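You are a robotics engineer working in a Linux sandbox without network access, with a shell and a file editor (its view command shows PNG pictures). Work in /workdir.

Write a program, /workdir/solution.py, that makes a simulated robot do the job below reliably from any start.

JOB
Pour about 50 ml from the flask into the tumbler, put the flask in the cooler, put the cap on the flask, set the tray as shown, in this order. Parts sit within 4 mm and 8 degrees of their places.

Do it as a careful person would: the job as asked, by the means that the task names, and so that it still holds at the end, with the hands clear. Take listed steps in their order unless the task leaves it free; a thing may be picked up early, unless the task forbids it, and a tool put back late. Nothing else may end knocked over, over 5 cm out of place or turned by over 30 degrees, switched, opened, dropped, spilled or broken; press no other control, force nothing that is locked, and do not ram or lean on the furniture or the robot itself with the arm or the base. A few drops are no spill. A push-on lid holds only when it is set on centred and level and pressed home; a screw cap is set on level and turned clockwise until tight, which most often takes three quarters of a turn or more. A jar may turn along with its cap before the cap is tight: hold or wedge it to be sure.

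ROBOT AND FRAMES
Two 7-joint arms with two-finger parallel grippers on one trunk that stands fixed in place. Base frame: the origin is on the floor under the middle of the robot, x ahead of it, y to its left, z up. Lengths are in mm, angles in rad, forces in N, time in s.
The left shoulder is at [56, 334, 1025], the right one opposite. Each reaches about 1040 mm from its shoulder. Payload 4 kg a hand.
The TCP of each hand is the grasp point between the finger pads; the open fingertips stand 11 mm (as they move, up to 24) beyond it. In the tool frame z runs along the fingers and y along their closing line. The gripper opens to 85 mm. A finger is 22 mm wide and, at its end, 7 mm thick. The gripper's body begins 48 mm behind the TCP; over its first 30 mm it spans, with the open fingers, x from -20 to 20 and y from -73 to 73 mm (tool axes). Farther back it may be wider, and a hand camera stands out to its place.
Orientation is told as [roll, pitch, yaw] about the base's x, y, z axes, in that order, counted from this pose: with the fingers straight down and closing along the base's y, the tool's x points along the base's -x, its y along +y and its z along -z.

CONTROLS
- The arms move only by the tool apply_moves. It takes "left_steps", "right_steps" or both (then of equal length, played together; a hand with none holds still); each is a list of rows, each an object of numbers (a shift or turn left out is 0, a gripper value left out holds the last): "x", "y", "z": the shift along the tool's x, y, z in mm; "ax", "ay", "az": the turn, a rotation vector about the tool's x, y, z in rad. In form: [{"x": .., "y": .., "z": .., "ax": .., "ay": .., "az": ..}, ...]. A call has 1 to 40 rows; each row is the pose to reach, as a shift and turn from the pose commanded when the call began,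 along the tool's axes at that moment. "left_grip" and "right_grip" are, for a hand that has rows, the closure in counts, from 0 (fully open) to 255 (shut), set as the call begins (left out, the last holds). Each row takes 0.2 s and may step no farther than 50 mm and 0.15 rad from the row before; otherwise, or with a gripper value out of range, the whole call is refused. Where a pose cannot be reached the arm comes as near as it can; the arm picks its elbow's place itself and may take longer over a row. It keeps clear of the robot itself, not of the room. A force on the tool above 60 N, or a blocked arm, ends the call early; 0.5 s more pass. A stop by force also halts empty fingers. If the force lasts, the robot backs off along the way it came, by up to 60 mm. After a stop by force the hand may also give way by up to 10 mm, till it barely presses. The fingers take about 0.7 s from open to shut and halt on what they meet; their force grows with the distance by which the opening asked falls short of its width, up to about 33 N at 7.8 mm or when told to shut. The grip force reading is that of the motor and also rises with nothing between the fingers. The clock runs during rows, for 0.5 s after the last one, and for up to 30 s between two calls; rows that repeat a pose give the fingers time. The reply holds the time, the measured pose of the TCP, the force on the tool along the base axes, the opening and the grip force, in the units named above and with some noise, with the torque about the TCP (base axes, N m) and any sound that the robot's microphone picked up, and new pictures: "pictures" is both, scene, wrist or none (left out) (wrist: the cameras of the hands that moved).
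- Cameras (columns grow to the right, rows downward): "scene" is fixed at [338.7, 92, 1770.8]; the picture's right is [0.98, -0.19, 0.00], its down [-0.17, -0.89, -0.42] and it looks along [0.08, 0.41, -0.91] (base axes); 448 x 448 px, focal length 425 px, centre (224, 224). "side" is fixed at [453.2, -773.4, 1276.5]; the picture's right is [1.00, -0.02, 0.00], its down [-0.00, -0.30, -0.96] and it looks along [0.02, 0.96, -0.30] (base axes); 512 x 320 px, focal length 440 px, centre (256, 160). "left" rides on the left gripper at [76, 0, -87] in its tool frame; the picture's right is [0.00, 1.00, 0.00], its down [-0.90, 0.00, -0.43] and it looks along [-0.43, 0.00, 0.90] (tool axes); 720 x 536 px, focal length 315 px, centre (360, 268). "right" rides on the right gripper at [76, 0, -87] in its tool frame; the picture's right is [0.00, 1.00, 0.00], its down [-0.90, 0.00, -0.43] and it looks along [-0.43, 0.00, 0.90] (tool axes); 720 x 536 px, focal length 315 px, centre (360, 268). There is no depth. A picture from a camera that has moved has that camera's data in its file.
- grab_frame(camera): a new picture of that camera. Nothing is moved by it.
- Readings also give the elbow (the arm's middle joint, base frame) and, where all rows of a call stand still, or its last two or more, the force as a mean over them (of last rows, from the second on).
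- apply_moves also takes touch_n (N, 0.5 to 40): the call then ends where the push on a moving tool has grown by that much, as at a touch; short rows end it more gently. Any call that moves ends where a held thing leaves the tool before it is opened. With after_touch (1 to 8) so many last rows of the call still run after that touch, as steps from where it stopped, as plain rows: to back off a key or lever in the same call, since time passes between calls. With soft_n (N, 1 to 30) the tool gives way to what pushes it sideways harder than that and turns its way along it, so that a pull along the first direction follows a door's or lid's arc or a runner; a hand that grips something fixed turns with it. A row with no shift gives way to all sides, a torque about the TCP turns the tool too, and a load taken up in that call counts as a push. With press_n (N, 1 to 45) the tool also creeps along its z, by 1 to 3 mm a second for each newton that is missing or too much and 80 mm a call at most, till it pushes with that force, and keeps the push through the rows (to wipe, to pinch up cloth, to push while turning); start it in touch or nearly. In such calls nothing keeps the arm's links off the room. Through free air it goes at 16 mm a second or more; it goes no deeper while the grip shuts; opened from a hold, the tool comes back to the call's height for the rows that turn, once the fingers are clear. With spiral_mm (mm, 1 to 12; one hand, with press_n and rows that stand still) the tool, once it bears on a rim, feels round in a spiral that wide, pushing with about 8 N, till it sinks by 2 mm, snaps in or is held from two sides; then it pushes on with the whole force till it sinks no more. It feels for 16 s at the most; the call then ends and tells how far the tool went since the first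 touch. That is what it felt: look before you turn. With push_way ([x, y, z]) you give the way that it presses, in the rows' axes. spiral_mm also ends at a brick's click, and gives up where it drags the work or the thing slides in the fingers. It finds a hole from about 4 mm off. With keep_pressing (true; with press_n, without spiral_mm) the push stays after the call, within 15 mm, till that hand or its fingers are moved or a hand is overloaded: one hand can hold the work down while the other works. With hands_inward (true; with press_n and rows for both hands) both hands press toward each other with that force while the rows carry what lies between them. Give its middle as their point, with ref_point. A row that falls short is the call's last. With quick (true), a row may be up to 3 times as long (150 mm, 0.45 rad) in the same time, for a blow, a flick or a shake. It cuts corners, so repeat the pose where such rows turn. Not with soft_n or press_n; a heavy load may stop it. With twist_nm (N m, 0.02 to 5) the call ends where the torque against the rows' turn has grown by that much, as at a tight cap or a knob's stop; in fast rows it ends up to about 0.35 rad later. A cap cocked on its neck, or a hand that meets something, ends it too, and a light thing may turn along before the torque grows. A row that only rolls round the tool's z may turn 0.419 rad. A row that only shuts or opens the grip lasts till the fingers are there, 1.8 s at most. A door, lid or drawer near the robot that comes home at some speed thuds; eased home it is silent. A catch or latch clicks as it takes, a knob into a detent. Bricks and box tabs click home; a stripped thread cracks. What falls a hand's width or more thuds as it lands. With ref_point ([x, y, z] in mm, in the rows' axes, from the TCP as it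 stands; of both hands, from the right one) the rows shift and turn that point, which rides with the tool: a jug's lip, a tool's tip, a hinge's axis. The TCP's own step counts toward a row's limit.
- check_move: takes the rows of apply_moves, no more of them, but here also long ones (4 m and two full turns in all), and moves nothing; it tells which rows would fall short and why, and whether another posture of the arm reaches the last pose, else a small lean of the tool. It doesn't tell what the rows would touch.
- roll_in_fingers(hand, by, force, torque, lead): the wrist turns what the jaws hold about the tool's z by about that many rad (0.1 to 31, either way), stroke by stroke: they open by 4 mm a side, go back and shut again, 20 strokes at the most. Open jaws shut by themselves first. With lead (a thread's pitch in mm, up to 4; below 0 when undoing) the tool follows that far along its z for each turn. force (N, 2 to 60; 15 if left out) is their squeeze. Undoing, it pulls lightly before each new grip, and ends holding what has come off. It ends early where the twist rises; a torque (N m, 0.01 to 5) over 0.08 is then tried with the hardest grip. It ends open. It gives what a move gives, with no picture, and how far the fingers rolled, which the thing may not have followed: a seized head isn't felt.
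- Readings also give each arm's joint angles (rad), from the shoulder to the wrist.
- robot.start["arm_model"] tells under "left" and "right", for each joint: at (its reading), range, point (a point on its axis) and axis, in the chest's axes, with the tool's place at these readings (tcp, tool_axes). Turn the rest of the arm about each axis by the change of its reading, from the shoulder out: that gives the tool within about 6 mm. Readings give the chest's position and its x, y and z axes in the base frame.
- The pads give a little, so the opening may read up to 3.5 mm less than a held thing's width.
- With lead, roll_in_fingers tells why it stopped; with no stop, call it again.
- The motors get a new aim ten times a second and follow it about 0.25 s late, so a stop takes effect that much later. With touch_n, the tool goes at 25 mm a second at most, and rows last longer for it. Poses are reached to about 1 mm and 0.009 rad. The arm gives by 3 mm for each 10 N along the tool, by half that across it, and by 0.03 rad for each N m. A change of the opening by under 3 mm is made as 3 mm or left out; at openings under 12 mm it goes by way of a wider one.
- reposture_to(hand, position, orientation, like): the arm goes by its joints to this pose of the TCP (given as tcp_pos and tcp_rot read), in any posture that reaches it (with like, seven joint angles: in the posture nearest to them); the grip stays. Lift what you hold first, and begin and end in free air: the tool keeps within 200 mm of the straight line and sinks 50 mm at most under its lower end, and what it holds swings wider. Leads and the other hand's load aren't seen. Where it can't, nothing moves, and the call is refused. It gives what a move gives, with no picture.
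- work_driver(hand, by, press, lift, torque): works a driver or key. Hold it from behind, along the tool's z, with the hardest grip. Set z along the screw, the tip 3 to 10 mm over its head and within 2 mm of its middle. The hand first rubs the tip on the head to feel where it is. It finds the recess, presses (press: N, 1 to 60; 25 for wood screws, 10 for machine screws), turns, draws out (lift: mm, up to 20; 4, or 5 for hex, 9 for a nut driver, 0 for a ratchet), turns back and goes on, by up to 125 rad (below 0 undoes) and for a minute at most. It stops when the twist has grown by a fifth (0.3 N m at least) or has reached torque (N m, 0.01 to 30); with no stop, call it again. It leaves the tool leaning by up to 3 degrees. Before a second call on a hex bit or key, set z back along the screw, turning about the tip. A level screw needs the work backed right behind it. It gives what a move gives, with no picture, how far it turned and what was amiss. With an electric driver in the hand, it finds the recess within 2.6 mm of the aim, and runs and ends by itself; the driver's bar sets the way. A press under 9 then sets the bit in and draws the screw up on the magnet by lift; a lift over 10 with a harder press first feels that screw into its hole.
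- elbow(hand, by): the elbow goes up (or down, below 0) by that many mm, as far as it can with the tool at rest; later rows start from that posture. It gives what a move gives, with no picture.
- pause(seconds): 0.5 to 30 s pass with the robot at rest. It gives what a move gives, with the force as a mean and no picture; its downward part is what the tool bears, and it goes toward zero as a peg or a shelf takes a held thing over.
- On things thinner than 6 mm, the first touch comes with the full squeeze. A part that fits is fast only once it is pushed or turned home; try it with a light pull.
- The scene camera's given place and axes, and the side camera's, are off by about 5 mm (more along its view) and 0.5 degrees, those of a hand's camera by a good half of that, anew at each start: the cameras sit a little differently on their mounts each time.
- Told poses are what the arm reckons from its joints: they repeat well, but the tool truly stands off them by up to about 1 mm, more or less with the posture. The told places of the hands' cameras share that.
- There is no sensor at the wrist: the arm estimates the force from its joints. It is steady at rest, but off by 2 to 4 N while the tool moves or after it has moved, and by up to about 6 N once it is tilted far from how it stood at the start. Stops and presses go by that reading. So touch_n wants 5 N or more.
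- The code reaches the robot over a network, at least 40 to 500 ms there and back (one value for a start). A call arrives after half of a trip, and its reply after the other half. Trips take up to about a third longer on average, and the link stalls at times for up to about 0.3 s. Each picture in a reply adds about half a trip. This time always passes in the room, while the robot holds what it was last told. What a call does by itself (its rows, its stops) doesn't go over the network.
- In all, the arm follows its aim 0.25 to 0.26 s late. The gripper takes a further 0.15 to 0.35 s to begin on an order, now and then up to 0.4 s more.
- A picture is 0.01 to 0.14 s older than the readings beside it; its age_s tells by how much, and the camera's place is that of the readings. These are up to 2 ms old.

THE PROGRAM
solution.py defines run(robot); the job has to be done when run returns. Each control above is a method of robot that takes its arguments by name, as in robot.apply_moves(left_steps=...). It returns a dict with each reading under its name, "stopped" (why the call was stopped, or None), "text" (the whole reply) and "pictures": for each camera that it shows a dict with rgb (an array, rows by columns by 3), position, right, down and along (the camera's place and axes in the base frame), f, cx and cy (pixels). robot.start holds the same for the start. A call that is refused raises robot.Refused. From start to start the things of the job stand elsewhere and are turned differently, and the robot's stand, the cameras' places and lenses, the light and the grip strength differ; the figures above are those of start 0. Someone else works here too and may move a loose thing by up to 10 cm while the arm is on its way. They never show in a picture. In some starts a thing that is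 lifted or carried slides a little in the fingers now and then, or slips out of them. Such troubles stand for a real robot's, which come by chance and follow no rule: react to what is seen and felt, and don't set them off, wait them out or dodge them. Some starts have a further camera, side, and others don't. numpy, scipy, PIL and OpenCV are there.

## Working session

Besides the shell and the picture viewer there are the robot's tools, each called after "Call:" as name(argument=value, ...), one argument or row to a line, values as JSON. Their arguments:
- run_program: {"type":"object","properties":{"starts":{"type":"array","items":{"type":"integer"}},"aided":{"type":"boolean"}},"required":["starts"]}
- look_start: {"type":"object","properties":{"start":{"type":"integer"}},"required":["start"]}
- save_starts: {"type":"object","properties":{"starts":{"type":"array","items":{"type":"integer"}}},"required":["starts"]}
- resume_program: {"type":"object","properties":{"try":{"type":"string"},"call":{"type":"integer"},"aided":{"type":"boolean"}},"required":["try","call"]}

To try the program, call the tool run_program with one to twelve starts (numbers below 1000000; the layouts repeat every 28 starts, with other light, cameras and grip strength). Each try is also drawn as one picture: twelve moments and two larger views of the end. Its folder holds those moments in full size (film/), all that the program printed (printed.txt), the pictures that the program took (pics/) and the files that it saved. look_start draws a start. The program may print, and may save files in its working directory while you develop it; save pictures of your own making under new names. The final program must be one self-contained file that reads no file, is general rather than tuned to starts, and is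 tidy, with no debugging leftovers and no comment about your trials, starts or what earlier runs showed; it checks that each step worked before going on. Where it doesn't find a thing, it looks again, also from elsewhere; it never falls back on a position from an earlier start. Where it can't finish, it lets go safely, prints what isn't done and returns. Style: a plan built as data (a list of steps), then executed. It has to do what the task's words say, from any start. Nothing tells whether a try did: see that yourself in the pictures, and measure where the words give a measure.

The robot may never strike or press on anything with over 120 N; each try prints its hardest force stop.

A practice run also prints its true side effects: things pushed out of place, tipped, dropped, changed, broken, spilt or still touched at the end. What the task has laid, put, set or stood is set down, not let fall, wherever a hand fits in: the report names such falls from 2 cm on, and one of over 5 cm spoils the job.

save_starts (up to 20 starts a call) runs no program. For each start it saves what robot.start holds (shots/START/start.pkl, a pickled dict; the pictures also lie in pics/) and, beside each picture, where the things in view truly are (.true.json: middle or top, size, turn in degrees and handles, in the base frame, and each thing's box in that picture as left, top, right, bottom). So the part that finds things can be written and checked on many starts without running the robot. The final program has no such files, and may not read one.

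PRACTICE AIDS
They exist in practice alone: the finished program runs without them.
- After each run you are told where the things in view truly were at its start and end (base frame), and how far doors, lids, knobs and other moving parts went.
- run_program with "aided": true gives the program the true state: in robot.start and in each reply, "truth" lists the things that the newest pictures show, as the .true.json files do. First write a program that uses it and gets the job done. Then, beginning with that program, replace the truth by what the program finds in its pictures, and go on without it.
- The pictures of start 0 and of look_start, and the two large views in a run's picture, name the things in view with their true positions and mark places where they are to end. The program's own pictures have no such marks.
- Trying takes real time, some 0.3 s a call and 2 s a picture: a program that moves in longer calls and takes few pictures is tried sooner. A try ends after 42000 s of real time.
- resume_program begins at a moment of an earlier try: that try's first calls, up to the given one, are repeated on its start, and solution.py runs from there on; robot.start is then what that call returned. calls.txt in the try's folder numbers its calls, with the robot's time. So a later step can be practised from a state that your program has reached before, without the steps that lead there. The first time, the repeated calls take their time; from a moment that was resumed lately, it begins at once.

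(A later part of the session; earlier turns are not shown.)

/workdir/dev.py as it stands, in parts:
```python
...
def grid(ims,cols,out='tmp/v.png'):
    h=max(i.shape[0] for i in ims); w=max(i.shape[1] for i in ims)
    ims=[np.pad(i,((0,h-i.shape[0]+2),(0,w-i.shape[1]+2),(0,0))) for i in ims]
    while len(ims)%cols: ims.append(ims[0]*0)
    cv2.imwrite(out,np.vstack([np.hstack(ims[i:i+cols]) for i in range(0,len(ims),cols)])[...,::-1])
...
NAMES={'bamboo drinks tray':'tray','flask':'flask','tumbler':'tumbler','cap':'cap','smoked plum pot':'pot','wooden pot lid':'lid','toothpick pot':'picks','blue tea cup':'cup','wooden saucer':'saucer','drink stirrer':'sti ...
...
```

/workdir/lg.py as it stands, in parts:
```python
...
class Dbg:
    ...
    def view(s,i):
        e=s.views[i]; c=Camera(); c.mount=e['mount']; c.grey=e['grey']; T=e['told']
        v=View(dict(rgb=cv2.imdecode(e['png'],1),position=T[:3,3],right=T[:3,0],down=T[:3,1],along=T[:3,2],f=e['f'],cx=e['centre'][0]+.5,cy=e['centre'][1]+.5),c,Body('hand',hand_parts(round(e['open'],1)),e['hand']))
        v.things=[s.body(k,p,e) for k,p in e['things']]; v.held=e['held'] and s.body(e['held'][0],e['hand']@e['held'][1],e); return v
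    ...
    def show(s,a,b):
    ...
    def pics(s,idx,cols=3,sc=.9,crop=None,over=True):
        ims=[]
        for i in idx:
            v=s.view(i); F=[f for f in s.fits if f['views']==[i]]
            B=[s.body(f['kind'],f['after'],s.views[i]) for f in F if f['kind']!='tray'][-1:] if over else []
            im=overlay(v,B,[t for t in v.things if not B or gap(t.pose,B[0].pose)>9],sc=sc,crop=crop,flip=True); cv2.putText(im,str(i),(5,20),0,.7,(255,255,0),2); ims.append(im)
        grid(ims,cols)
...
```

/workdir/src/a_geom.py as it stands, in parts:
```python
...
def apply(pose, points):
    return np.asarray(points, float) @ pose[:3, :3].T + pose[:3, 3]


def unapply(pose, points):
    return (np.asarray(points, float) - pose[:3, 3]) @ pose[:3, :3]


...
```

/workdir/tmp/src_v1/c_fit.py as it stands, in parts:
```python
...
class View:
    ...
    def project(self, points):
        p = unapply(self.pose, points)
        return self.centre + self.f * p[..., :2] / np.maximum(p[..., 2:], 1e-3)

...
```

Call:
run_program(
  starts=[28,30,31,35,37,42,48,52],
  aided=true,
)

```text
start 28: the program ran to its end; ended at 592 s after 318 calls; force stops 0; side effects: none; picture: runs/012_start28/film.png
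truly, at the start (base frame, mm): flask middle [547.0, 230.0, 809.0], turned 73.0 degrees; tumbler middle [662.0, 232.0, 774.0], turned -140.0 degrees; cooler top [548.0, 475.0, 748.0], turned 133.0 degrees; bamboo drinks tray middle [483.0, 486.0, 760.0], turned -47.0 degrees; wooden saucer middle [249.0, 579.0, 748.0], turned 128.0 degrees; wooden saucer middle [309.0, 650.0, 748.0], turned 89.0 degrees; blue tea cup middle [444.0, 840.0, 774.0], turned 106.0 degrees; drink stirrer middle [214.0, 678.0, 799.0], turned -45.0 degrees; drink stirrer middle [248.0, 711.0, 799.0], turned -45.0 degrees; smoked plum pot middle [615.0, 304.0, 758.0], turned 141.0 degrees; toothpick pot middle [739.0, 219.0, 769.0], turned 117.0 degrees; wooden pot lid middle [814.0, 419.0, 755.0], turned -99.0 degrees; carrying handle middle [203.0, 723.0, 833.0], turned -45.0 degrees; leaflet middle [628.0, 635.0, 873.0], turned -45.0 degrees; cap middle [477.0, 299.0, 748.0], turned -175.0 degrees
truly, at the end (base frame, mm): flask middle [549.0, 475.0, 817.0], turned 132.0 degrees; tumbler middle [387.0, 530.0, 794.0], turned -98.0 degrees; cooler top [548.0, 475.0, 748.0], turned 133.0 degrees; bamboo drinks tray middle [483.0, 487.0, 760.0], turned -47.0 degrees; wooden saucer middle [388.0, 531.0, 756.0], turned 80.0 degrees; wooden saucer middle [448.0, 586.0, 756.0], turned 12.0 degrees; blue tea cup middle [448.0, 586.0, 794.0], turned 13.0 degrees; drink stirrer middle [441.0, 498.0, 802.0], turned 28.0 degrees; drink stirrer middle [476.0, 529.0, 802.0], turned 28.0 degrees; smoked plum pot middle [523.0, 385.0, 766.0], turned 79.0 degrees; toothpick pot middle [596.0, 435.0, 777.0], turned -126.0 degrees; wooden pot lid middle [523.0, 385.0, 793.0], turned -85.0 degrees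; carrying handle middle [483.0, 487.0, 836.0], turned -47.0 degrees; cap middle [549.0, 475.0, 881.0], turned -177.0 degrees; leaflet middle [628.0, 635.0, 873.0], turned -45.0 degrees
level 60.910208404249715 [ 0.3  0.1 62.1] 0.49142408699085904
tumbler level 19.0 contrast 0.01
poured 0.0 of 127.6
tumbler level 38.5 contrast 0.53
poured 47.6 of 79.0
pressed 25 'snap' -0.2
pressed 15 'snap' -1.3
pressed 15 'snap' 0.4
juice int 28 | flask in  11 0.7 | cap on th 31 0.8 | far sauce 20 0.8 | near sauc 20 0.5 | cup on th 20 0.2 | tumbler o 20 0.7 | plum pot 20 0.4 | lid on th 27 1.6 | toothpick 27 0.7 | far stirr 20 1.8 | near stir 20 0.7 | handle 27 0.2

start 30: the program ran to its end; ended at 676 s after 312 calls; force stops 0; side effects: none; picture: runs/012_start30/film.png
truly, at the start (base frame, mm): flask middle [644.0, 246.0, 809.0], turned 130.0 degrees; tumbler middle [757.0, 267.0, 774.0], turned -36.0 degrees; cooler top [486.0, 465.0, 748.0], turned 131.0 degrees; bamboo drinks tray middle [421.0, 479.0, 760.0], turned -49.0 degrees; wooden saucer middle [209.0, 592.0, 748.0], turned 175.0 degrees; wooden saucer middle [291.0, 653.0, 748.0], turned -75.0 degrees; blue tea cup middle [359.0, 712.0, 774.0], turned -43.0 degrees; drink stirrer middle [247.0, 795.0, 799.0], turned -61.0 degrees; drink stirrer middle [289.0, 818.0, 799.0], turned -61.0 degrees; smoked plum pot middle [557.0, 329.0, 758.0], turned -55.0 degrees; toothpick pot middle [626.0, 406.0, 769.0], turned -54.0 degrees; wooden pot lid middle [726.0, 406.0, 755.0], turned 19.0 degrees; carrying handle middle [248.0, 841.0, 833.0], turned -61.0 degrees; cap middle [547.0, 225.0, 748.0], turned 18.0 degrees; scrubbing brush middle [661.0, -4.0, 779.0], turned -45.0 degrees
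truly, at the end (base frame, mm): flask middle [487.0, 463.0, 817.0], turned 131.0 degrees; tumbler middle [326.0, 525.0, 794.0], turned -37.0 degrees; cooler top [486.0, 465.0, 748.0], turned 131.0 degrees; bamboo drinks tray middle [422.0, 478.0, 760.0], turned -49.0 degrees; wooden saucer middle [327.0, 527.0, 756.0], turned -160.0 degrees; wooden saucer middle [389.0, 579.0, 756.0], turned -140.0 degrees; blue tea cup middle [390.0, 580.0, 794.0], turned -48.0 degrees; drink stirrer middle [246.0, 795.0, 799.0], turned -31.0 degrees; drink stirrer middle [289.0, 818.0, 799.0], turned -61.0 degrees; smoked plum pot middle [457.0, 376.0, 766.0], turned -120.0 degrees; toothpick pot middle [533.0, 423.0, 777.0], turned 90.0 degrees; wooden pot lid middle [457.0, 376.0, 793.0], turned 75.0 degrees; carrying handle middle [248.0, 841.0, 833.0], turned -61.0 degrees; cap middle [487.0, 463.0, 881.0], turned 44.0 degrees; leaflet middle [601.0, 668.0, 873.0], turned -45.0 degrees
level 62.83151219388503 [ 0.8 -0.1 59.4] 0.5781772929258767
tumbler level 12.5 contrast 0.01
poured 0.0 of 121.9
tumbler level 27.5 contrast 0.59
poured 29.5 of 71.1
tumbler level 37.5 contrast 0.54
poured 45.9 of 51.5
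pressed 25 'snap' 0.2
pressed 15 'snap' -1.1
far stirrer: the hand did not arrive (out of reach); trying again
far stirrer: there is no clear way for the hand; trying again
Stopped: there is no clear way for the hand. Not done: far stirrer, near stirrer, handle.
juice int 55 | flask in  12 1.9 | cap on th 30 0.5 | far sauce 20 0.5 | near sauc 20 0.7 | cup on th 20 0.8 | tumbler o 20 0.8 | plum pot 20 0.6 | lid on th 27 1.0 | toothpick 20 0.5

start 31: the program ran to its end; ended at 1266 s after 730 calls; force stops 0; side effects: none; picture: runs/012_start31/film.png
truly, at the start (base frame, mm): flask middle [617.0, -476.0, 809.0], turned -7.0 degrees; tumbler middle [582.0, -298.0, 774.0], turned -170.0 degrees; cooler top [694.0, -131.0, 748.0], turned 99.0 degrees; bamboo drinks tray middle [647.0, -86.0, 760.0], turned -81.0 degrees; wooden saucer middle [588.0, 129.0, 748.0], turned -98.0 degrees; wooden saucer middle [674.0, 129.0, 748.0], turned 91.0 degrees; blue tea cup middle [876.0, 193.0, 774.0], turned 66.0 degrees; drink stirrer middle [642.0, 208.0, 799.0], turned -88.0 degrees; drink stirrer middle [690.0, 210.0, 799.0], turned -88.0 degrees; smoked plum pot middle [642.0, -385.0, 758.0], turned 129.0 degrees; toothpick pot middle [699.0, -286.0, 769.0], turned 66.0 degrees; wooden pot lid middle [821.0, -423.0, 755.0], turned 101.0 degrees; carrying handle middle [665.0, 249.0, 833.0], turned -88.0 degrees; folded blue t-shirt middle [485.0, 486.0, 770.0], turned -89.0 degrees; folded white t-shirt middle [491.0, 492.0, 750.0], turned -91.0 degrees; pink t-shirt middle [495.0, 757.0, 770.0], its own corners (two of the hem, then the upper outer ends) [[441.0, 741.0, 741.0], [453.0, 803.0, 741.0], [477.0, 853.0, 741.0], [539.0, 740.0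, 741.0]], the middle of its top edge [483.0, 808.0, 773.0], 21% lying open
truly, at the end (base frame, mm): flask middle [676.0, -137.0, 817.0], turned 4.0 degrees; tumbler middle [579.0, 4.0, 794.0], turned -138.0 degrees; cooler top [675.0, -137.0, 748.0], turned 95.0 degrees; bamboo drinks tray middle [630.0, -90.0, 760.0], turned -85.0 degrees; wooden saucer middle [662.0, 12.0, 756.0], turned -121.0 degrees; wooden saucer middle [579.0, 4.0, 756.0], turned 96.0 degrees; blue tea cup middle [662.0, 11.0, 794.0], turned 102.0 degrees; drink stirrer middle [651.0, -51.0, 802.0], turned 156.0 degrees; drink stirrer middle [602.0, -56.0, 802.0], turned -39.0 degrees; smoked plum pot middle [601.0, -192.0, 766.0], turned -166.0 degrees; toothpick pot middle [689.0, -199.0, 777.0], turned 162.0 degrees; wooden pot lid middle [601.0, -192.0, 794.0], turned 151.0 degrees; carrying handle middle [630.0, -90.0, 836.0], turned -84.0 degrees; scrubbing brush middle [465.0, -620.0, 779.0], turned -90.0 degrees; handle divider middle [610.0, -595.0, 809.0], turned -90.0 degrees; folded blue t-shirt middle [485.0, 486.0, 770.0], turned -89.0 degrees
level 63.53150066764499 [-1.3 -1.3 61.7] 0.47072478889189756
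tumbler level 19.0 contrast 0.01
poured 0.0 of 126.7
tumbler level 19.0 contrast 0.42
poured 16.3 of 73.2
tumbler level 38.5 contrast 0.53
poured 47.6 of 40.8
flask in the cooler: the flask does not go into its seat; trying again
flask in the cooler: the flask does not go into its seat; trying again
pressed 15 'snap' 0.4
pressed 15 'snap' 0.0
far stirrer: the stirrer does not sit in its place; trying again
pressed 25 'snap' 0.1
juice int 34 | flask in  358 0.8 | cap on th 40 2.7 | far sauce 23 0.7 | near sauc 20 0.6 | cup on th 20 0.6 | tumbler o 23 0.5 | plum pot 20 0.6 | lid on th 27 0.9 | toothpick 20 0.8 | far stirr 53 0.3 | near stir 23 0.7 | handle 28 0.3

start 35: the program crashed; ended at 625 s after 357 calls; force stops 0; side effects: none; picture: runs/012_start35/film.png
truly, at the start (base frame, mm): flask middle [723.0, -352.0, 809.0], turned 142.0 degrees; tumbler middle [602.0, -445.0, 774.0], turned -164.0 degrees; cooler top [701.0, -87.0, 748.0], turned 90.0 degrees; bamboo drinks tray middle [661.0, -35.0, 760.0], turned -90.0 degrees; wooden saucer middle [559.0, 175.0, 748.0], turned -96.0 degrees; wooden saucer middle [672.0, 179.0, 748.0], turned -95.0 degrees; blue tea cup middle [803.0, 257.0, 774.0], turned -143.0 degrees; drink stirrer middle [621.0, 299.0, 799.0], turned -95.0 degrees; drink stirrer middle [669.0, 294.0, 799.0], turned -95.0 degrees; smoked plum pot middle [721.0, -443.0, 758.0], turned -80.0 degrees; toothpick pot middle [643.0, -346.0, 769.0], turned -101.0 degrees; wooden pot lid middle [685.0, -236.0, 755.0], turned -131.0 degrees; carrying handle middle [649.0, 336.0, 833.0], turned -95.0 degrees; handle divider middle [610.0, -545.0, 809.0], turned -90.0 degrees; cap middle [581.0, -257.0, 748.0], turned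 -12.0 degrees; scrubbing brush middle [465.0, -570.0, 779.0], turned -90.0 degrees
truly, at the end (base frame, mm): flask middle [702.0, -85.0, 817.0], turned 180.0 degrees; tumbler middle [620.0, 64.0, 794.0], turned -120.0 degrees; cooler top [701.0, -87.0, 748.0], turned 90.0 degrees; bamboo drinks tray middle [661.0, -35.0, 760.0], turned -90.0 degrees; wooden saucer middle [620.0, 63.0, 756.0], turned -126.0 degrees; wooden saucer middle [703.0, 62.0, 756.0], turned -126.0 degrees; blue tea cup middle [704.0, 63.0, 794.0], turned -172.0 degrees; drink stirrer middle [638.0, 2.0, 802.0], turned 165.0 degrees; drink stirrer middle [684.0, 5.0, 802.0], turned 165.0 degrees; smoked plum pot middle [621.0, -135.0, 766.0], turned -5.0 degrees; toothpick pot middle [709.0, -150.0, 777.0], turned -40.0 degrees; wooden pot lid middle [621.0, -135.0, 793.0], turned -146.0 degrees; carrying handle middle [682.0, 259.0, 762.0], turned 153.0 degrees; drilled block middle [645.0, 317.0, 756.0], turned -9.0 degrees; folded blue t-shirt middle [485.0, 536.0, 770.0], turned -89.0 degrees; folded white t-shirt middle [491.0, 542.0, 750.0], turned -91.0 degrees
ile "solution.py", line 1372, in put
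    arm = self.fetch(step)
  File "solution.py", line 1368, in fetch
    return self.holder() or self.take(step.kind, lambda body, arm, held: self.plan_seating(arm, held, step, body)[0])
                            ~~~~~~~~~^^^^^^^^^^^^^^^^^^^^^^^^^^^^^^^^^^^^^^^^^^^^^^^^^^^^^^^^^^^^^^^^^^^^^^^^^^^^^^^^
  File "solution.py", line 1292, in take
    if arm.move(grasp, 5.0, touch_n=8) and self.close_on(arm, body, least):
                                           ~~~~~~~~~~~~~^^^^^^^^^^^^^^^^^^
  File "solution.py", line 1311, in close_on
    self.watch(arm)
    ~~~~~~~~~~^^^^^
  File "solution.py", line 1263, in watch
    self.check_hold(arm)
    ~~~~~~~~~~~~~~~^^^^^
  File "solution.py", line 1259, in check_hold
    raise Trouble(f"the {arm.held.kind} is not in the fingers")
<run_path>.Trouble: the handle is not in the fingers

During handling of the above exception, another exception occurred:

Traceback (most recent call last):
  File "solution.py", line 1683, in run
    try: _run(robot)
         ~~~~^^^^^^^
  File "solution.py", line 1643, in run
    carry_out(job, left[0])
    ~~~~~~~~~^^^^^^^^^^^^^^
  File "solution.py", line 1680, in carry_out
    n=len(LOG); _co(job,step); OUT.append('%s %d'%(step.name[:9],len(LOG)-n)+(' %.1f'%np.linalg.norm((job.seated[step.name].pos-job.place(step)[:3,3])[:2]) if step.name in job.seated else ''))
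                ~~~^^^^^^^^^^
  File "solution.py", line 1635, in carry_out
    job.recover(attempt % 2)
    ~~~~~~~~~~~^^^^^^^^^^^^^
  File "solution.py", line 1430, in recover
    self.find(lost.kind, [], np.array([*arm.pose[:2, 3], TABLE]))
    ~~~~~~~~~^^^^^^^^^^^^^^^^^^^^^^^^^^^^^^^^^^^^^^^^^^^^^^^^^^^^
  File "solution.py", line 1100, in find
    body = self.recognise(kind, views, *region)
  File "solution.py", line 1073, in recognise
    found = candidates("juice" if kind == "flask" else kind, views, middle, half, self.things())
  File "solution.py", line 662, in candidates
    found = search(kind, views, middle, half, turns, others, 5)
  File "solution.py", line 613, in search
    rim = int(max(np.linalg.norm(sign[3], axis=1).max() for sign in SIGNS[kind]) / CELL) + 2
                                                                    ~~~~~^^^^^^
KeyError: 'handle'

start 37: the program ran to its end; ended at 321 s after 139 calls; force stops 0; side effects: none; picture: runs/012_start37/film.png
truly, at the start (base frame, mm): flask middle [360.0, -728.0, 809.0], turned 124.0 degrees; tumbler middle [290.0, -552.0, 774.0], turned -135.0 degrees; cooler top [512.0, -491.0, 748.0], turned 43.0 degrees; bamboo drinks tray middle [523.0, -427.0, 760.0], turned -137.0 degrees; wooden saucer middle [599.0, -214.0, 748.0], turned 96.0 degrees; wooden saucer middle [704.0, -318.0, 748.0], turned -110.0 degrees; blue tea cup middle [851.0, -178.0, 774.0], turned -46.0 degrees; drink stirrer middle [718.0, -219.0, 799.0], turned -137.0 degrees; drink stirrer middle [751.0, -254.0, 799.0], turned -137.0 degrees; smoked plum pot middle [375.0, -582.0, 758.0], turned 162.0 degrees; toothpick pot middle [376.0, -361.0, 769.0], turned 50.0 degrees; wooden pot lid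 middle [218.0, -671.0, 755.0], turned 83.0 degrees; carrying handle middle [764.0, -209.0, 833.0], turned -137.0 degrees; cap middle [345.0, -413.0, 748.0], turned -32.0 degrees; leaflet middle [706.0, -550.0, 873.0], turned -134.0 degrees; handle divider middle [117.0, -746.0, 809.0], turned -135.0 degrees
truly, at the end (base frame, mm): flask middle [512.0, -491.0, 817.0], turned 130.0 degrees; tumbler middle [290.0, -552.0, 774.0], turned -135.0 degrees; cooler top [512.0, -491.0, 748.0], turned 43.0 degrees; bamboo drinks tray middle [523.0, -427.0, 760.0], turned -137.0 degrees; wooden saucer middle [567.0, -330.0, 756.0], turned 79.0 degrees; wooden saucer middle [623.0, -390.0, 756.0], turned -111.0 degrees; blue tea cup middle [851.0, -178.0, 774.0], turned -46.0 degrees; drink stirrer middle [718.0, -219.0, 799.0], turned -137.0 degrees; drink stirrer middle [751.0, -254.0, 799.0], turned -137.0 degrees; smoked plum pot middle [375.0, -582.0, 758.0], turned 162.0 degrees; toothpick pot middle [376.0, -361.0, 769.0], turned 50.0 degrees; wooden pot lid middle [218.0, -671.0, 755.0], turned 83.0 degrees; carrying handle middle [764.0, -209.0, 833.0], turned -137.0 degrees; cap middle [512.0, -491.0, 881.0], turned 28.0 degrees; leaflet middle [706.0, -550.0, 873.0], turned -134.0 degrees
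level 72.81060160962602 [-0.2  0.4 72.2] 0.40794352812474727
tumbler level 15.0 contrast 0.01
poured 0.0 of 149.4
tumbler level 37.0 contrast 0.67
poured 45.1 of 100.6
pressed 25 'snap' 0.4
cup on the far saucer: there is no clear way for the hand; trying again
cup on the far saucer: no hand can get at the cup; trying again
cup on the far saucer: no hand can get at the cup; trying again
cup on the far saucer: no hand can get at the cup; trying again
Stopped: no hand can get at the cup. Not done: cup on the far saucer, tumbler on the near saucer, plum pot, lid on the pot, toothpick pot, far stirrer, near stirrer, handle.
juice int 29 | flask in  11 0.7 | cap on th 31 0.7 | far sauce 20 0.4 | near sauc 20 0.7

start 42: the program ran to its end; ended at 625 s after 330 calls; force stops 0; side effects: none; picture: runs/012_start42/film.png
truly, at the start (base frame, mm): flask middle [485.0, -458.0, 809.0], turned -57.0 degrees; tumbler middle [499.0, -348.0, 774.0], turned 91.0 degrees; cooler top [616.0, -209.0, 748.0], turned 91.0 degrees; bamboo drinks tray middle [575.0, -158.0, 760.0], turned -89.0 degrees; wooden saucer middle [473.0, 45.0, 748.0], turned -39.0 degrees; wooden saucer middle [531.0, 273.0, 748.0], turned 69.0 degrees; blue tea cup middle [567.0, 39.0, 774.0], turned 5.0 degrees; drink stirrer middle [542.0, 145.0, 799.0], turned -87.0 degrees; drink stirrer middle [590.0, 147.0, 799.0], turned -87.0 degrees; smoked plum pot middle [750.0, -538.0, 758.0], turned 22.0 degrees; toothpick pot middle [718.0, -459.0, 769.0], turned 15.0 degrees; wooden pot lid middle [691.0, -359.0, 755.0], turned 106.0 degrees; carrying handle middle [564.0, 186.0, 833.0], turned -87.0 degrees; handle divider middle [510.0, -645.0, 809.0], turned -90.0 degrees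; scrubbing brush middle [365.0, -670.0, 779.0], turned -90.0 degrees; cap middle [553.0, -548.0, 748.0], turned 80.0 degrees
truly, at the end (base frame, mm): flask middle [616.0, -208.0, 817.0], turned -89.0 degrees; tumbler middle [533.0, -61.0, 794.0], turned 123.0 degrees; cooler top [616.0, -209.0, 748.0], turned 91.0 degrees; bamboo drinks tray middle [575.0, -158.0, 760.0], turned -89.0 degrees; wooden saucer middle [615.0, -59.0, 756.0], turned -37.0 degrees; wooden saucer middle [533.0, -61.0, 756.0], turned -5.0 degrees; blue tea cup middle [614.0, -59.0, 794.0], turned 5.0 degrees; drink stirrer middle [597.0, -123.0, 802.0], turned -149.0 degrees; drink stirrer middle [551.0, -122.0, 802.0], turned -120.0 degrees; smoked plum pot middle [538.0, -259.0, 766.0], turned 98.0 degrees; toothpick pot middle [626.0, -272.0, 777.0], turned 92.0 degrees; wooden pot lid middle [538.0, -259.0, 793.0], turned 106.0 degrees; carrying handle middle [575.0, -158.0, 836.0], turned -89.0 degrees; handle divider middle [510.0, -645.0, 809.0], turned -90.0 degrees; folded blue t-shirt middle [385.0, 436.0, 770.0], turned -89.0 degrees; scrubbing brush middle [365.0, -670.0, 779.0], turned -90.0 degrees
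level 53.62285841815799 [-1.3  0.5 54.4] 0.5708497519704311
tumbler level 14.5 contrast 0.01
poured 0.0 of 111.0
tumbler level 38.0 contrast 0.63
poured 46.8 of 62.3
pressed 15 'snap' -0.2
pressed 15 'snap' -1.1
pressed 25 'snap' 0.1
juice int 29 | flask in  11 1.4 | cap on th 30 0.4 | far sauce 20 0.5 | near sauc 23 0.3 | cup on th 23 1.3 | tumbler o 20 0.6 | plum pot 20 0.3 | lid on th 27 0.9 | toothpick 20 0.7 | far stirr 20 0.5 | near stir 20 0.6 | handle 28 0.1

start 48: the program ran to its end; ended at 860 s after 454 calls; force stops 0; side effects: none; picture: runs/012_start48/film.png
truly, at the start (base frame, mm): flask middle [533.0, -316.0, 809.0], turned 171.0 degrees; tumbler middle [688.0, -482.0, 774.0], turned -109.0 degrees; cooler top [672.0, -147.0, 748.0], turned 90.0 degrees; bamboo drinks tray middle [631.0, -96.0, 760.0], turned -90.0 degrees; wooden saucer middle [509.0, 139.0, 748.0], turned -14.0 degrees; wooden saucer middle [633.0, 131.0, 748.0], turned -87.0 degrees; blue tea cup middle [804.0, 214.0, 774.0], turned 101.0 degrees; drink stirrer middle [565.0, 247.0, 799.0], turned -100.0 degrees; drink stirrer middle [612.0, 239.0, 799.0], turned -100.0 degrees; smoked plum pot middle [648.0, -297.0, 758.0], turned 149.0 degrees; toothpick pot middle [501.0, 5.0, 769.0], turned -79.0 degrees; wooden pot lid middle [808.0, -391.0, 755.0], turned -17.0 degrees; carrying handle middle [595.0, 282.0, 833.0], turned -100.0 degrees
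truly, at the end (base frame, mm): flask middle [672.0, -147.0, 817.0], turned 91.0 degrees; tumbler middle [590.0, 2.0, 794.0], turned -34.0 degrees; cooler top [672.0, -147.0, 748.0], turned 90.0 degrees; bamboo drinks tray middle [631.0, -96.0, 760.0], turned -90.0 degrees; wooden saucer middle [590.0, 2.0, 756.0], turned -14.0 degrees; wooden saucer middle [673.0, 2.0, 756.0], turned -117.0 degrees; blue tea cup middle [672.0, 2.0, 794.0], turned 86.0 degrees; drink stirrer middle [607.0, -59.0, 802.0], turned -120.0 degrees; drink stirrer middle [656.0, -58.0, 802.0], turned 166.0 degrees; smoked plum pot middle [593.0, -195.0, 766.0], turned -150.0 degrees; toothpick pot middle [681.0, -210.0, 777.0], turned 11.0 degrees; wooden pot lid middle [593.0, -195.0, 793.0], turned 29.0 degrees; carrying handle middle [631.0, -96.0, 836.0], turned -89.0 degrees; handle divider middle [560.0, -595.0, 809.0], turned -90.0 degrees; scrubbing brush middle [415.0, -620.0, 779.0], turned -90.0 degrees; folded blue t-shirt middle [435.0, 486.0, 770.0], turned -89.0 degrees
level 58.601494803584046 [-0.  -2.2 60.3] 0.3882453051096159
tumbler level 8.0 contrast 0.03
poured 0.0 of 123.7
tumbler level 34.5 contrast 0.50
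poured 40.9 of 74.4
tumbler level 38.0 contrast 0.47
poured 46.8 of 65.8
pressed 25 'snap' 1.4
pressed 15 'snap' 0.2
pressed 25 'snap' 1.4
juice int 54 | flask in  11 1.0 | cap on th 32 0.4 | far sauce 23 0.7 | near sauc 23 0.6 | cup on th 23 0.7 | tumbler o 23 0.1 | plum pot 20 0.6 | lid on th 27 1.4 | toothpick 20 0.9 | far stirr 20 0.5 | near stir 108 0.7 | handle 31 0.1

start 52: the program ran to its end; ended at 150 s after 90 calls; force stops 0; side effects: none; picture: runs/012_start52/film.png
truly, at the start (base frame, mm): flask middle [143.0, -615.0, 809.0], turned -40.0 degrees; tumbler middle [398.0, -805.0, 774.0], turned 139.0 degrees; cooler top [479.0, -528.0, 748.0], turned 54.0 degrees; bamboo drinks tray middle [478.0, -463.0, 760.0], turned -126.0 degrees; wooden saucer middle [591.0, -224.0, 748.0], turned -41.0 degrees; wooden saucer middle [655.0, -336.0, 748.0], turned -158.0 degrees; blue tea cup middle [793.0, -435.0, 774.0], turned -166.0 degrees; drink stirrer middle [686.0, -207.0, 799.0], turned -123.0 degrees; drink stirrer middle [726.0, -233.0, 799.0], turned -123.0 degrees; smoked plum pot middle [323.0, -629.0, 758.0], turned -102.0 degrees; toothpick pot middle [127.0, -712.0, 769.0], turned -163.0 degrees; wooden pot lid middle [277.0, -739.0, 755.0], turned -62.0 degrees; carrying handle middle [728.0, -187.0, 833.0], turned -123.0 degrees; cap middle [247.0, -582.0, 748.0], turned -60.0 degrees; leaflet middle [614.0, -657.0, 873.0], turned -136.0 degrees
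truly, at the end (base frame, mm): flask middle [143.0, -615.0, 809.0], turned -40.0 degrees; tumbler middle [218.0, -654.0, 774.0], turned -161.0 degrees; cooler top [479.0, -528.0, 748.0], turned 54.0 degrees; bamboo drinks tray middle [478.0, -463.0, 760.0], turned -126.0 degrees; wooden saucer middle [591.0, -224.0, 748.0], turned -41.0 degrees; wooden saucer middle [655.0, -336.0, 748.0], turned -158.0 degrees; blue tea cup middle [793.0, -435.0, 774.0], turned -166.0 degrees; drink stirrer middle [686.0, -207.0, 799.0], turned -123.0 degrees; drink stirrer middle [726.0, -233.0, 799.0], turned -123.0 degrees; smoked plum pot middle [323.0, -629.0, 758.0], turned -102.0 degrees; toothpick pot middle [127.0, -712.0, 769.0], turned -163.0 degrees; wooden pot lid middle [277.0, -739.0, 755.0], turned -62.0 degrees; carrying handle middle [728.0, -187.0, 833.0], turned -123.0 degrees; cap middle [247.0, -582.0, 748.0], turned -60.0 degrees; handle divider middle [81.0, -781.0, 809.0], turned -135.0 degrees; slotted stand middle [81.0, -781.0, 752.0], turned -135.0 degrees
level 54.54555245660663 [ 0.1 -0.1 51.5] 0.5364729299110156
juice into the tumbler: there is no clear way for the hand; trying again
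juice into the tumbler: there is no clear way for the hand; trying again
juice into the tumbler: there is no clear way for the hand; trying again
juice into the tumbler: there is no clear way for the hand; trying again
Stopped: there is no clear way for the hand. Not done: juice into the tumbler, flask in the cooler, cap on the flask, far saucer, near saucer, cup on the far saucer, tumbler on the near saucer, plum pot, lid on the pot, toothpick pot, far stirrer, near stirrer, handle.
```

```bash
cd /workdir; python3 - <<'E'
from lg import *
D=Dbg('012_start35'); n=len(D.log); D.show(n-12,n)
for e in D.log[n-10:]:
    print(e['n'],e['t'],[(t['name'][-6:],t['centre'],t.get('tilt'),t.get('yaw')) for t in e['truth'] or [] if t['name'] in('carrying handle','drilled block')], e['tail'][-2:])
k=len(D.views); D.pics([k-4,k-3,k-2,k-1],cols=2,sc=.9)
E
```

```text
344 l <genexpr>/can_follow check_move  [637.2   1.4 895.5] w20.4 F[0.3, 0.2, 1.0] 
345 l go/travel  {'left_grip': 158} [646.1 340.8 957.3] w32.6 F[-0.4, 0.6, 2.7] 
346 l fetch/take view[104] handle 0.61 [-0.8  0.5 -0. ] 0.2d
347 l take/move   [646.2 340.  958.2] w32.6 F[0.2, 0.6, 2.2] 
348 l take/move  {'touch_n': 8} [646.7 340.7 922.3] w32.6 F[-1.2, 0.1, 2.9] 
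349 l take/close_on view[105] handle 0.63 [ 0.1 -0.1  0. ] 0.2d
350 l close_on/grip  {'left_grip': 254} [646.9 340.6 922.8] w20.7 F[-0.8, -0.2, 3.0] 
351 l rise/move   [646.  340.5 967.6] w0.0 F[0.2, -1.1, 2.7] {'stopped': 'stopped in row 8 (left hand): the held thing left the tool; the commanded pose is now the measured one', 'stopped in row 8 (left hand)': 'the held thing left the tool; the commanded pose is now the measured one'}
352 l rise/move   [ 646.2  340.5 1028.1] w0.0 F[0.0, -0.7, 1.9] 
353 l <genexpr>/can_follow check_move  [ 646.2  340.5 1028.1] w0.0 F[0.0, -0.7, 1.9] 
354 l go/travel  {'left_grip': 2} [591.6 339.9 967.2] w84.4 F[-0.5, 1.7, 3.1] 
355 l find/look view[106]
346 None [('handle', [648.0, 336.0, 833.0], 0, -95.0), (' block', [646.0, 318.0, 756.0], 0, -5.0)] ['taken']
347 613.7 [('handle', [648.0, 336.0, 833.0], 0, -95.0), (' block', [646.0, 318.0, 756.0], 0, -5.0)] []
348 616.4 [('handle', [648.0, 336.0, 833.0], 0, -95.0), (' block', [646.0, 318.0, 756.0], 0, -5.0)] []
349 None [('handle', [648.0, 336.0, 833.0], 0, -95.0), (' block', [646.0, 318.0, 756.0], 0, -5.0)] ['taken']
350 618.1 [('handle', [648.0, 336.0, 833.0], 1, -99.0), (' block', [645.0, 317.0, 756.0], 0, -9.0)] []
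351 620.4 [('handle', [664.0, 280.0, 829.0], 50, -99.0), (' block', [645.0, 317.0, 756.0], 0, -9.0)] ['stopped in row 8 (left hand): the held thing left the tool; the commanded pose is now the measured one']
352 622.3 [('handle', [682.0, 259.0, 762.0], 93, 153.0), (' block', [645.0, 317.0, 756.0], 0, -9.0)] []
353 None [('handle', [682.0, 259.0, 762.0], 93, 153.0), (' block', [645.0, 317.0, 756.0], 0, -9.0)] ['every row is in reach']
354 624.2 [('handle', [682.0, 259.0, 762.0], 93, 153.0), (' block', [645.0, 317.0, 756.0], 0, -9.0)] []
355 None [('handle', [682.0, 259.0, 762.0], 93, 153.0), (' block', [645.0, 317.0, 756.0], 0, -9.0)] ['taken']
```

View /workdir/tmp/v.png

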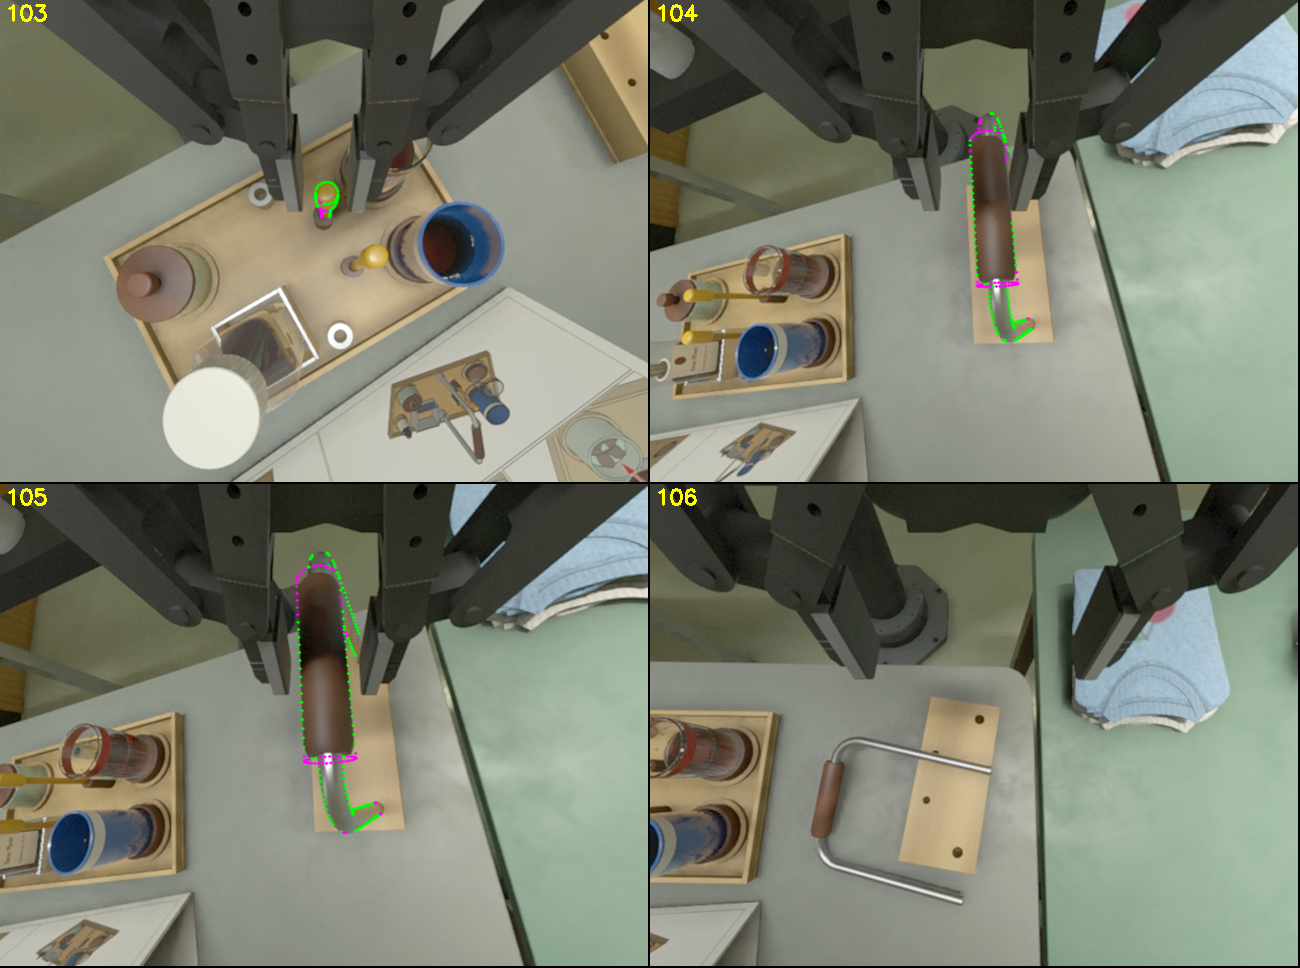

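```bash
cd /workdir; cat > tr.py <<'E'
from lg import *
def held_truth(D,name,a,b):
    last=None
    for e in D.log[a:b]:
        T=[t for t in e['truth'] or [] if t['name']==name]
        if not T or e['control']=='check_move': continue
        t=min(T,key=lambda t:np.linalg.norm(t['centre']-e['pose'][:3,3])); p=unapply(e['pose'],t['centre'])
        if last is None or np.linalg.norm(p-last)>1.8: print(e['n'],e['t'],'/'.join(x for x in e['by'] if x not in('play','follow','call','view'))[-22:],'in tool',p,'tilt',t.get('tilt'),'z',t['centre'][2],'w',e['open']); last=p
if __name__=='__main__': held_truth(Dbg(sys.argv[1]),{v:k for k,v in NAMES.items()}[sys.argv[2]],int(sys.argv[3]),int(sys.argv[4]))
E
python3 tr.py 012_start31 flask 40 90; python3 - <<'E'
from lg import *
D=Dbg('012_start31'); 
a=[e['n'] for e in D.log if 'seat' in e['by']][0]; D.show(a-1,a+16)
i=[k for k,v in enumerate(D.views) if v['held']][:7]; print(i); D.pics(i[:6],cols=3,sc=.75,over=False)
E
```

```text
40 105.5 k/go/travel/lift_elbow in tool [ 21.3   1.1 148.5] tilt 0 z 809.0 w 85.1
42 110.5 look/go/travel in tool [ 24.1   1.5 151. ] tilt 0 z 809.0 w 85.1
46 118.8 go/rest/travel in tool [-336.2 -134.1   79.3] tilt 0 z 809.0 w 85.1
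47 134.5 sk/take/go/rest/unwind in tool [ 105.1 -141.4  326. ] tilt 0 z 809.0 w 85.1
49 138.2 take/go/travel in tool [-82.6  -0.7  63.4] tilt 0 z 809.0 w 62.5
51 139.8 take_flask/take/move in tool [-83.7   0.1  62.1] tilt 0 z 809.0 w 62.5
52 144.9 take_flask/take/move in tool [-9.   0.5  3.9] tilt 0 z 809.0 w 62.5
57 155.2 aim_flask/go/travel in tool [-16.6  -0.    9.7] tilt 14 z 889.0 w 48.1
59 160.4 carry_out/pour/dip in tool [-18.4  -0.   12.3] tilt 69 z 826.0 w 48.1
83 None put/seat/watch in tool [-16.3  -0.5  12.7] tilt 5 z 844.0 w 48.1
84 205.7 seat/rise/move in tool [-18.8  -0.3  12.3] tilt 5 z 843.0 w 48.1
70 r aim_flask/watch view[16] tumbler 0.75 [0.1 0.1 0. ] 0.0d
71 r <genexpr>/can_follow check_move  [ 497.1 -211.3  907.3] w48.1 F[0.9, 0.0, -2.2] 
72 r go/travel   [ 695.7 -131.6  871.8] w48.1 F[1.4, 1.1, -1.6] 
73 r sight/watch view[17] tray 0.78 [ 0.2 -0.1  0. ] 0.0d
74 r seat/move   [ 695.3 -131.   866.3] w48.1 F[-2.1, -0.3, 4.2] 
75 r sight/watch view[18] tray 0.79 [0.2 0.1 0.2] 0.0d
76 r seat/move   [ 695.4 -131.   866.3] w48.4 F[-3.9, -0.8, 7.6] 
77 r seat/move  {'touch_n': 6} [ 695.9 -130.5  866.2] w48.1 F[0.1, 0.5, -1.3] {'stopped': "stopped in row 5 (right hand): the force on the tool changed by as much as was asked; the commanded pose now lies on the row's line, as far along as the tool got", 'stopped in row 5 (right hand)': "the force on the tool changed by as much as was asked; the commanded pose now lies on the row's line, as far along as the tool got"}
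78 r seat/watch view[19]
79 r rise/move   [ 695.7 -130.7  866.2] w48.1 F[-3.1, -0.2, 4.6] 
80 r sight/watch view[20] tray 0.80 [ 0.2 -0.2 -0. ] 0.0d
81 r seat/move   [ 695.7 -131.5  866.1] w48.4 F[-5.2, 0.0, 7.4] 
82 r seat/move  {'touch_n': 6} [ 695.9 -131.5  864.7] w48.1 F[-1.5, 0.5, -1.6] {'stopped': "stopped in row 5 (right hand): the force on the tool changed by as much as was asked; the commanded pose now lies on the row's line, as far along as the tool got", 'stopped in row 5 (right hand)': "the force on the tool changed by as much as was asked; the commanded pose now lies on the row's line, as far along as the tool got"}
83 r seat/watch view[21]
84 r rise/move   [ 696.5 -132.1  865.4] w48.1 F[-1.3, 1.1, 2.1] 
85 r sight/watch view[22] tray 0.81 [ 1.3  0.2 -0.1] 0.2d
86 r seat/move   [ 699.9 -131.   866.3] w48.4 F[-3.4, 0.1, 7.4] 
[13, 14, 15, 16, 17, 18, 19]
```

View /workdir/tmp/v.png

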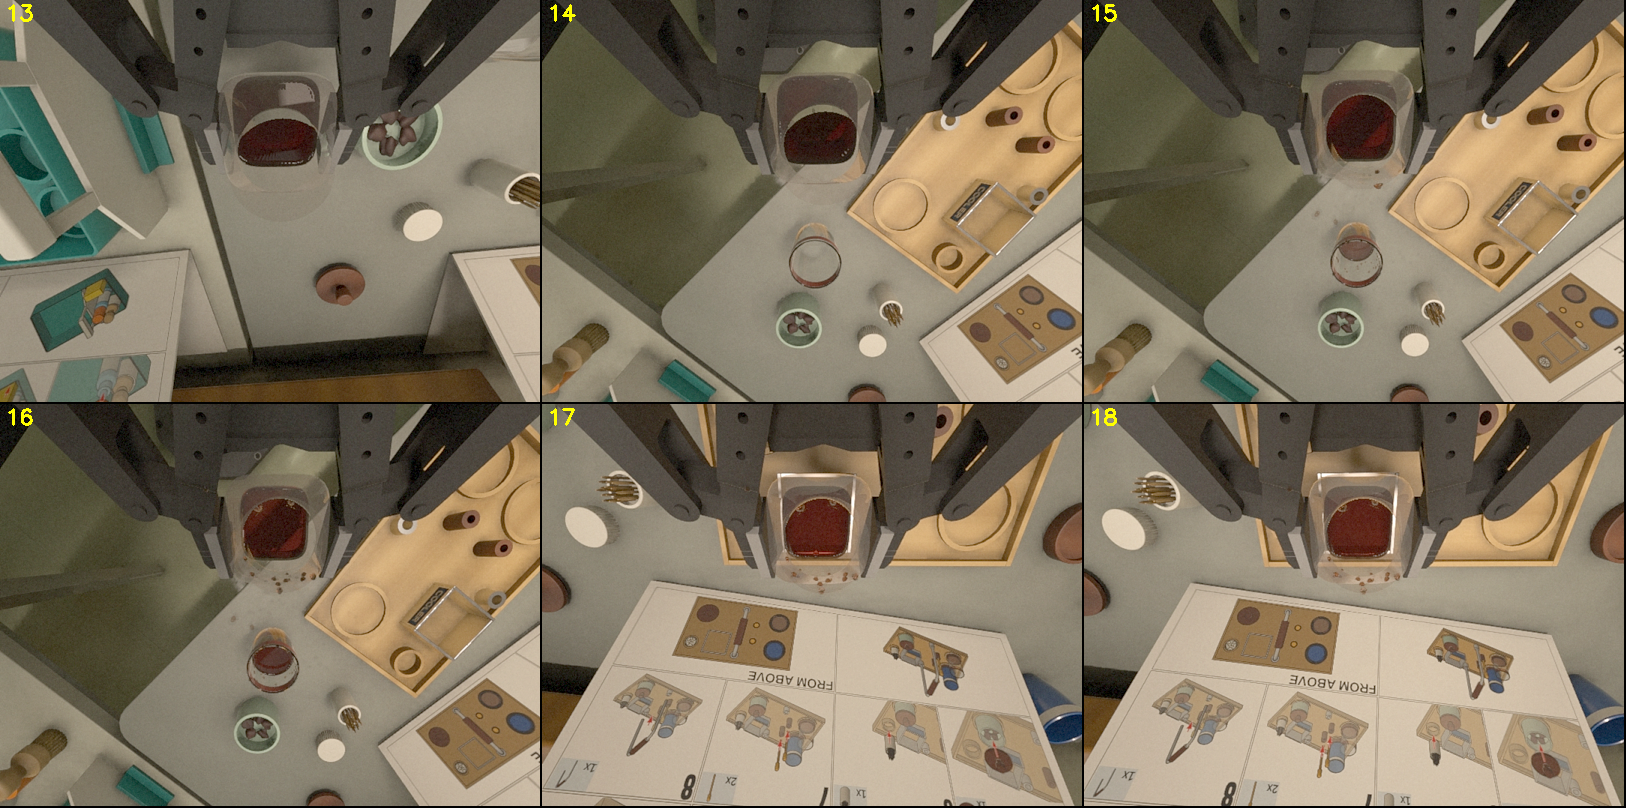

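```bash
cd /workdir; python3 - <<'E'
from lg import *
ims=[]
for r,idx in (('012_start31',(13,14,17)),('012_start28',(0,1,3))):
  D=Dbg(r); H=[k for k,v in enumerate(D.views) if v['held'] and v['held'][0]=='flask']
  for i in idx:
    i=i if r.endswith('31') else H[i]
    v=D.view(i); c=v.project(apply(v.held.pose,(0,0,100.)))
    im=cv2.getRectSubPix(enh(v.rgb),(200,240),(360,float(c[1]))); im=cv2.resize(im,None,fx=2.7,fy=2.7,interpolation=cv2.INTER_CUBIC)[::-1,::-1].copy()
    ims.append(im); print(unapply(v.held.pose,v.eye))
grid(ims,3)
E
```

```text
[-23.   -2.1 196.2]
[-23.2  -2.2 196.7]
[-23.   -2.1 196.1]
[ 10.1   2.3 196.4]
[  9.3   2.8 197.2]
[  9.8   1.9 196.7]
```

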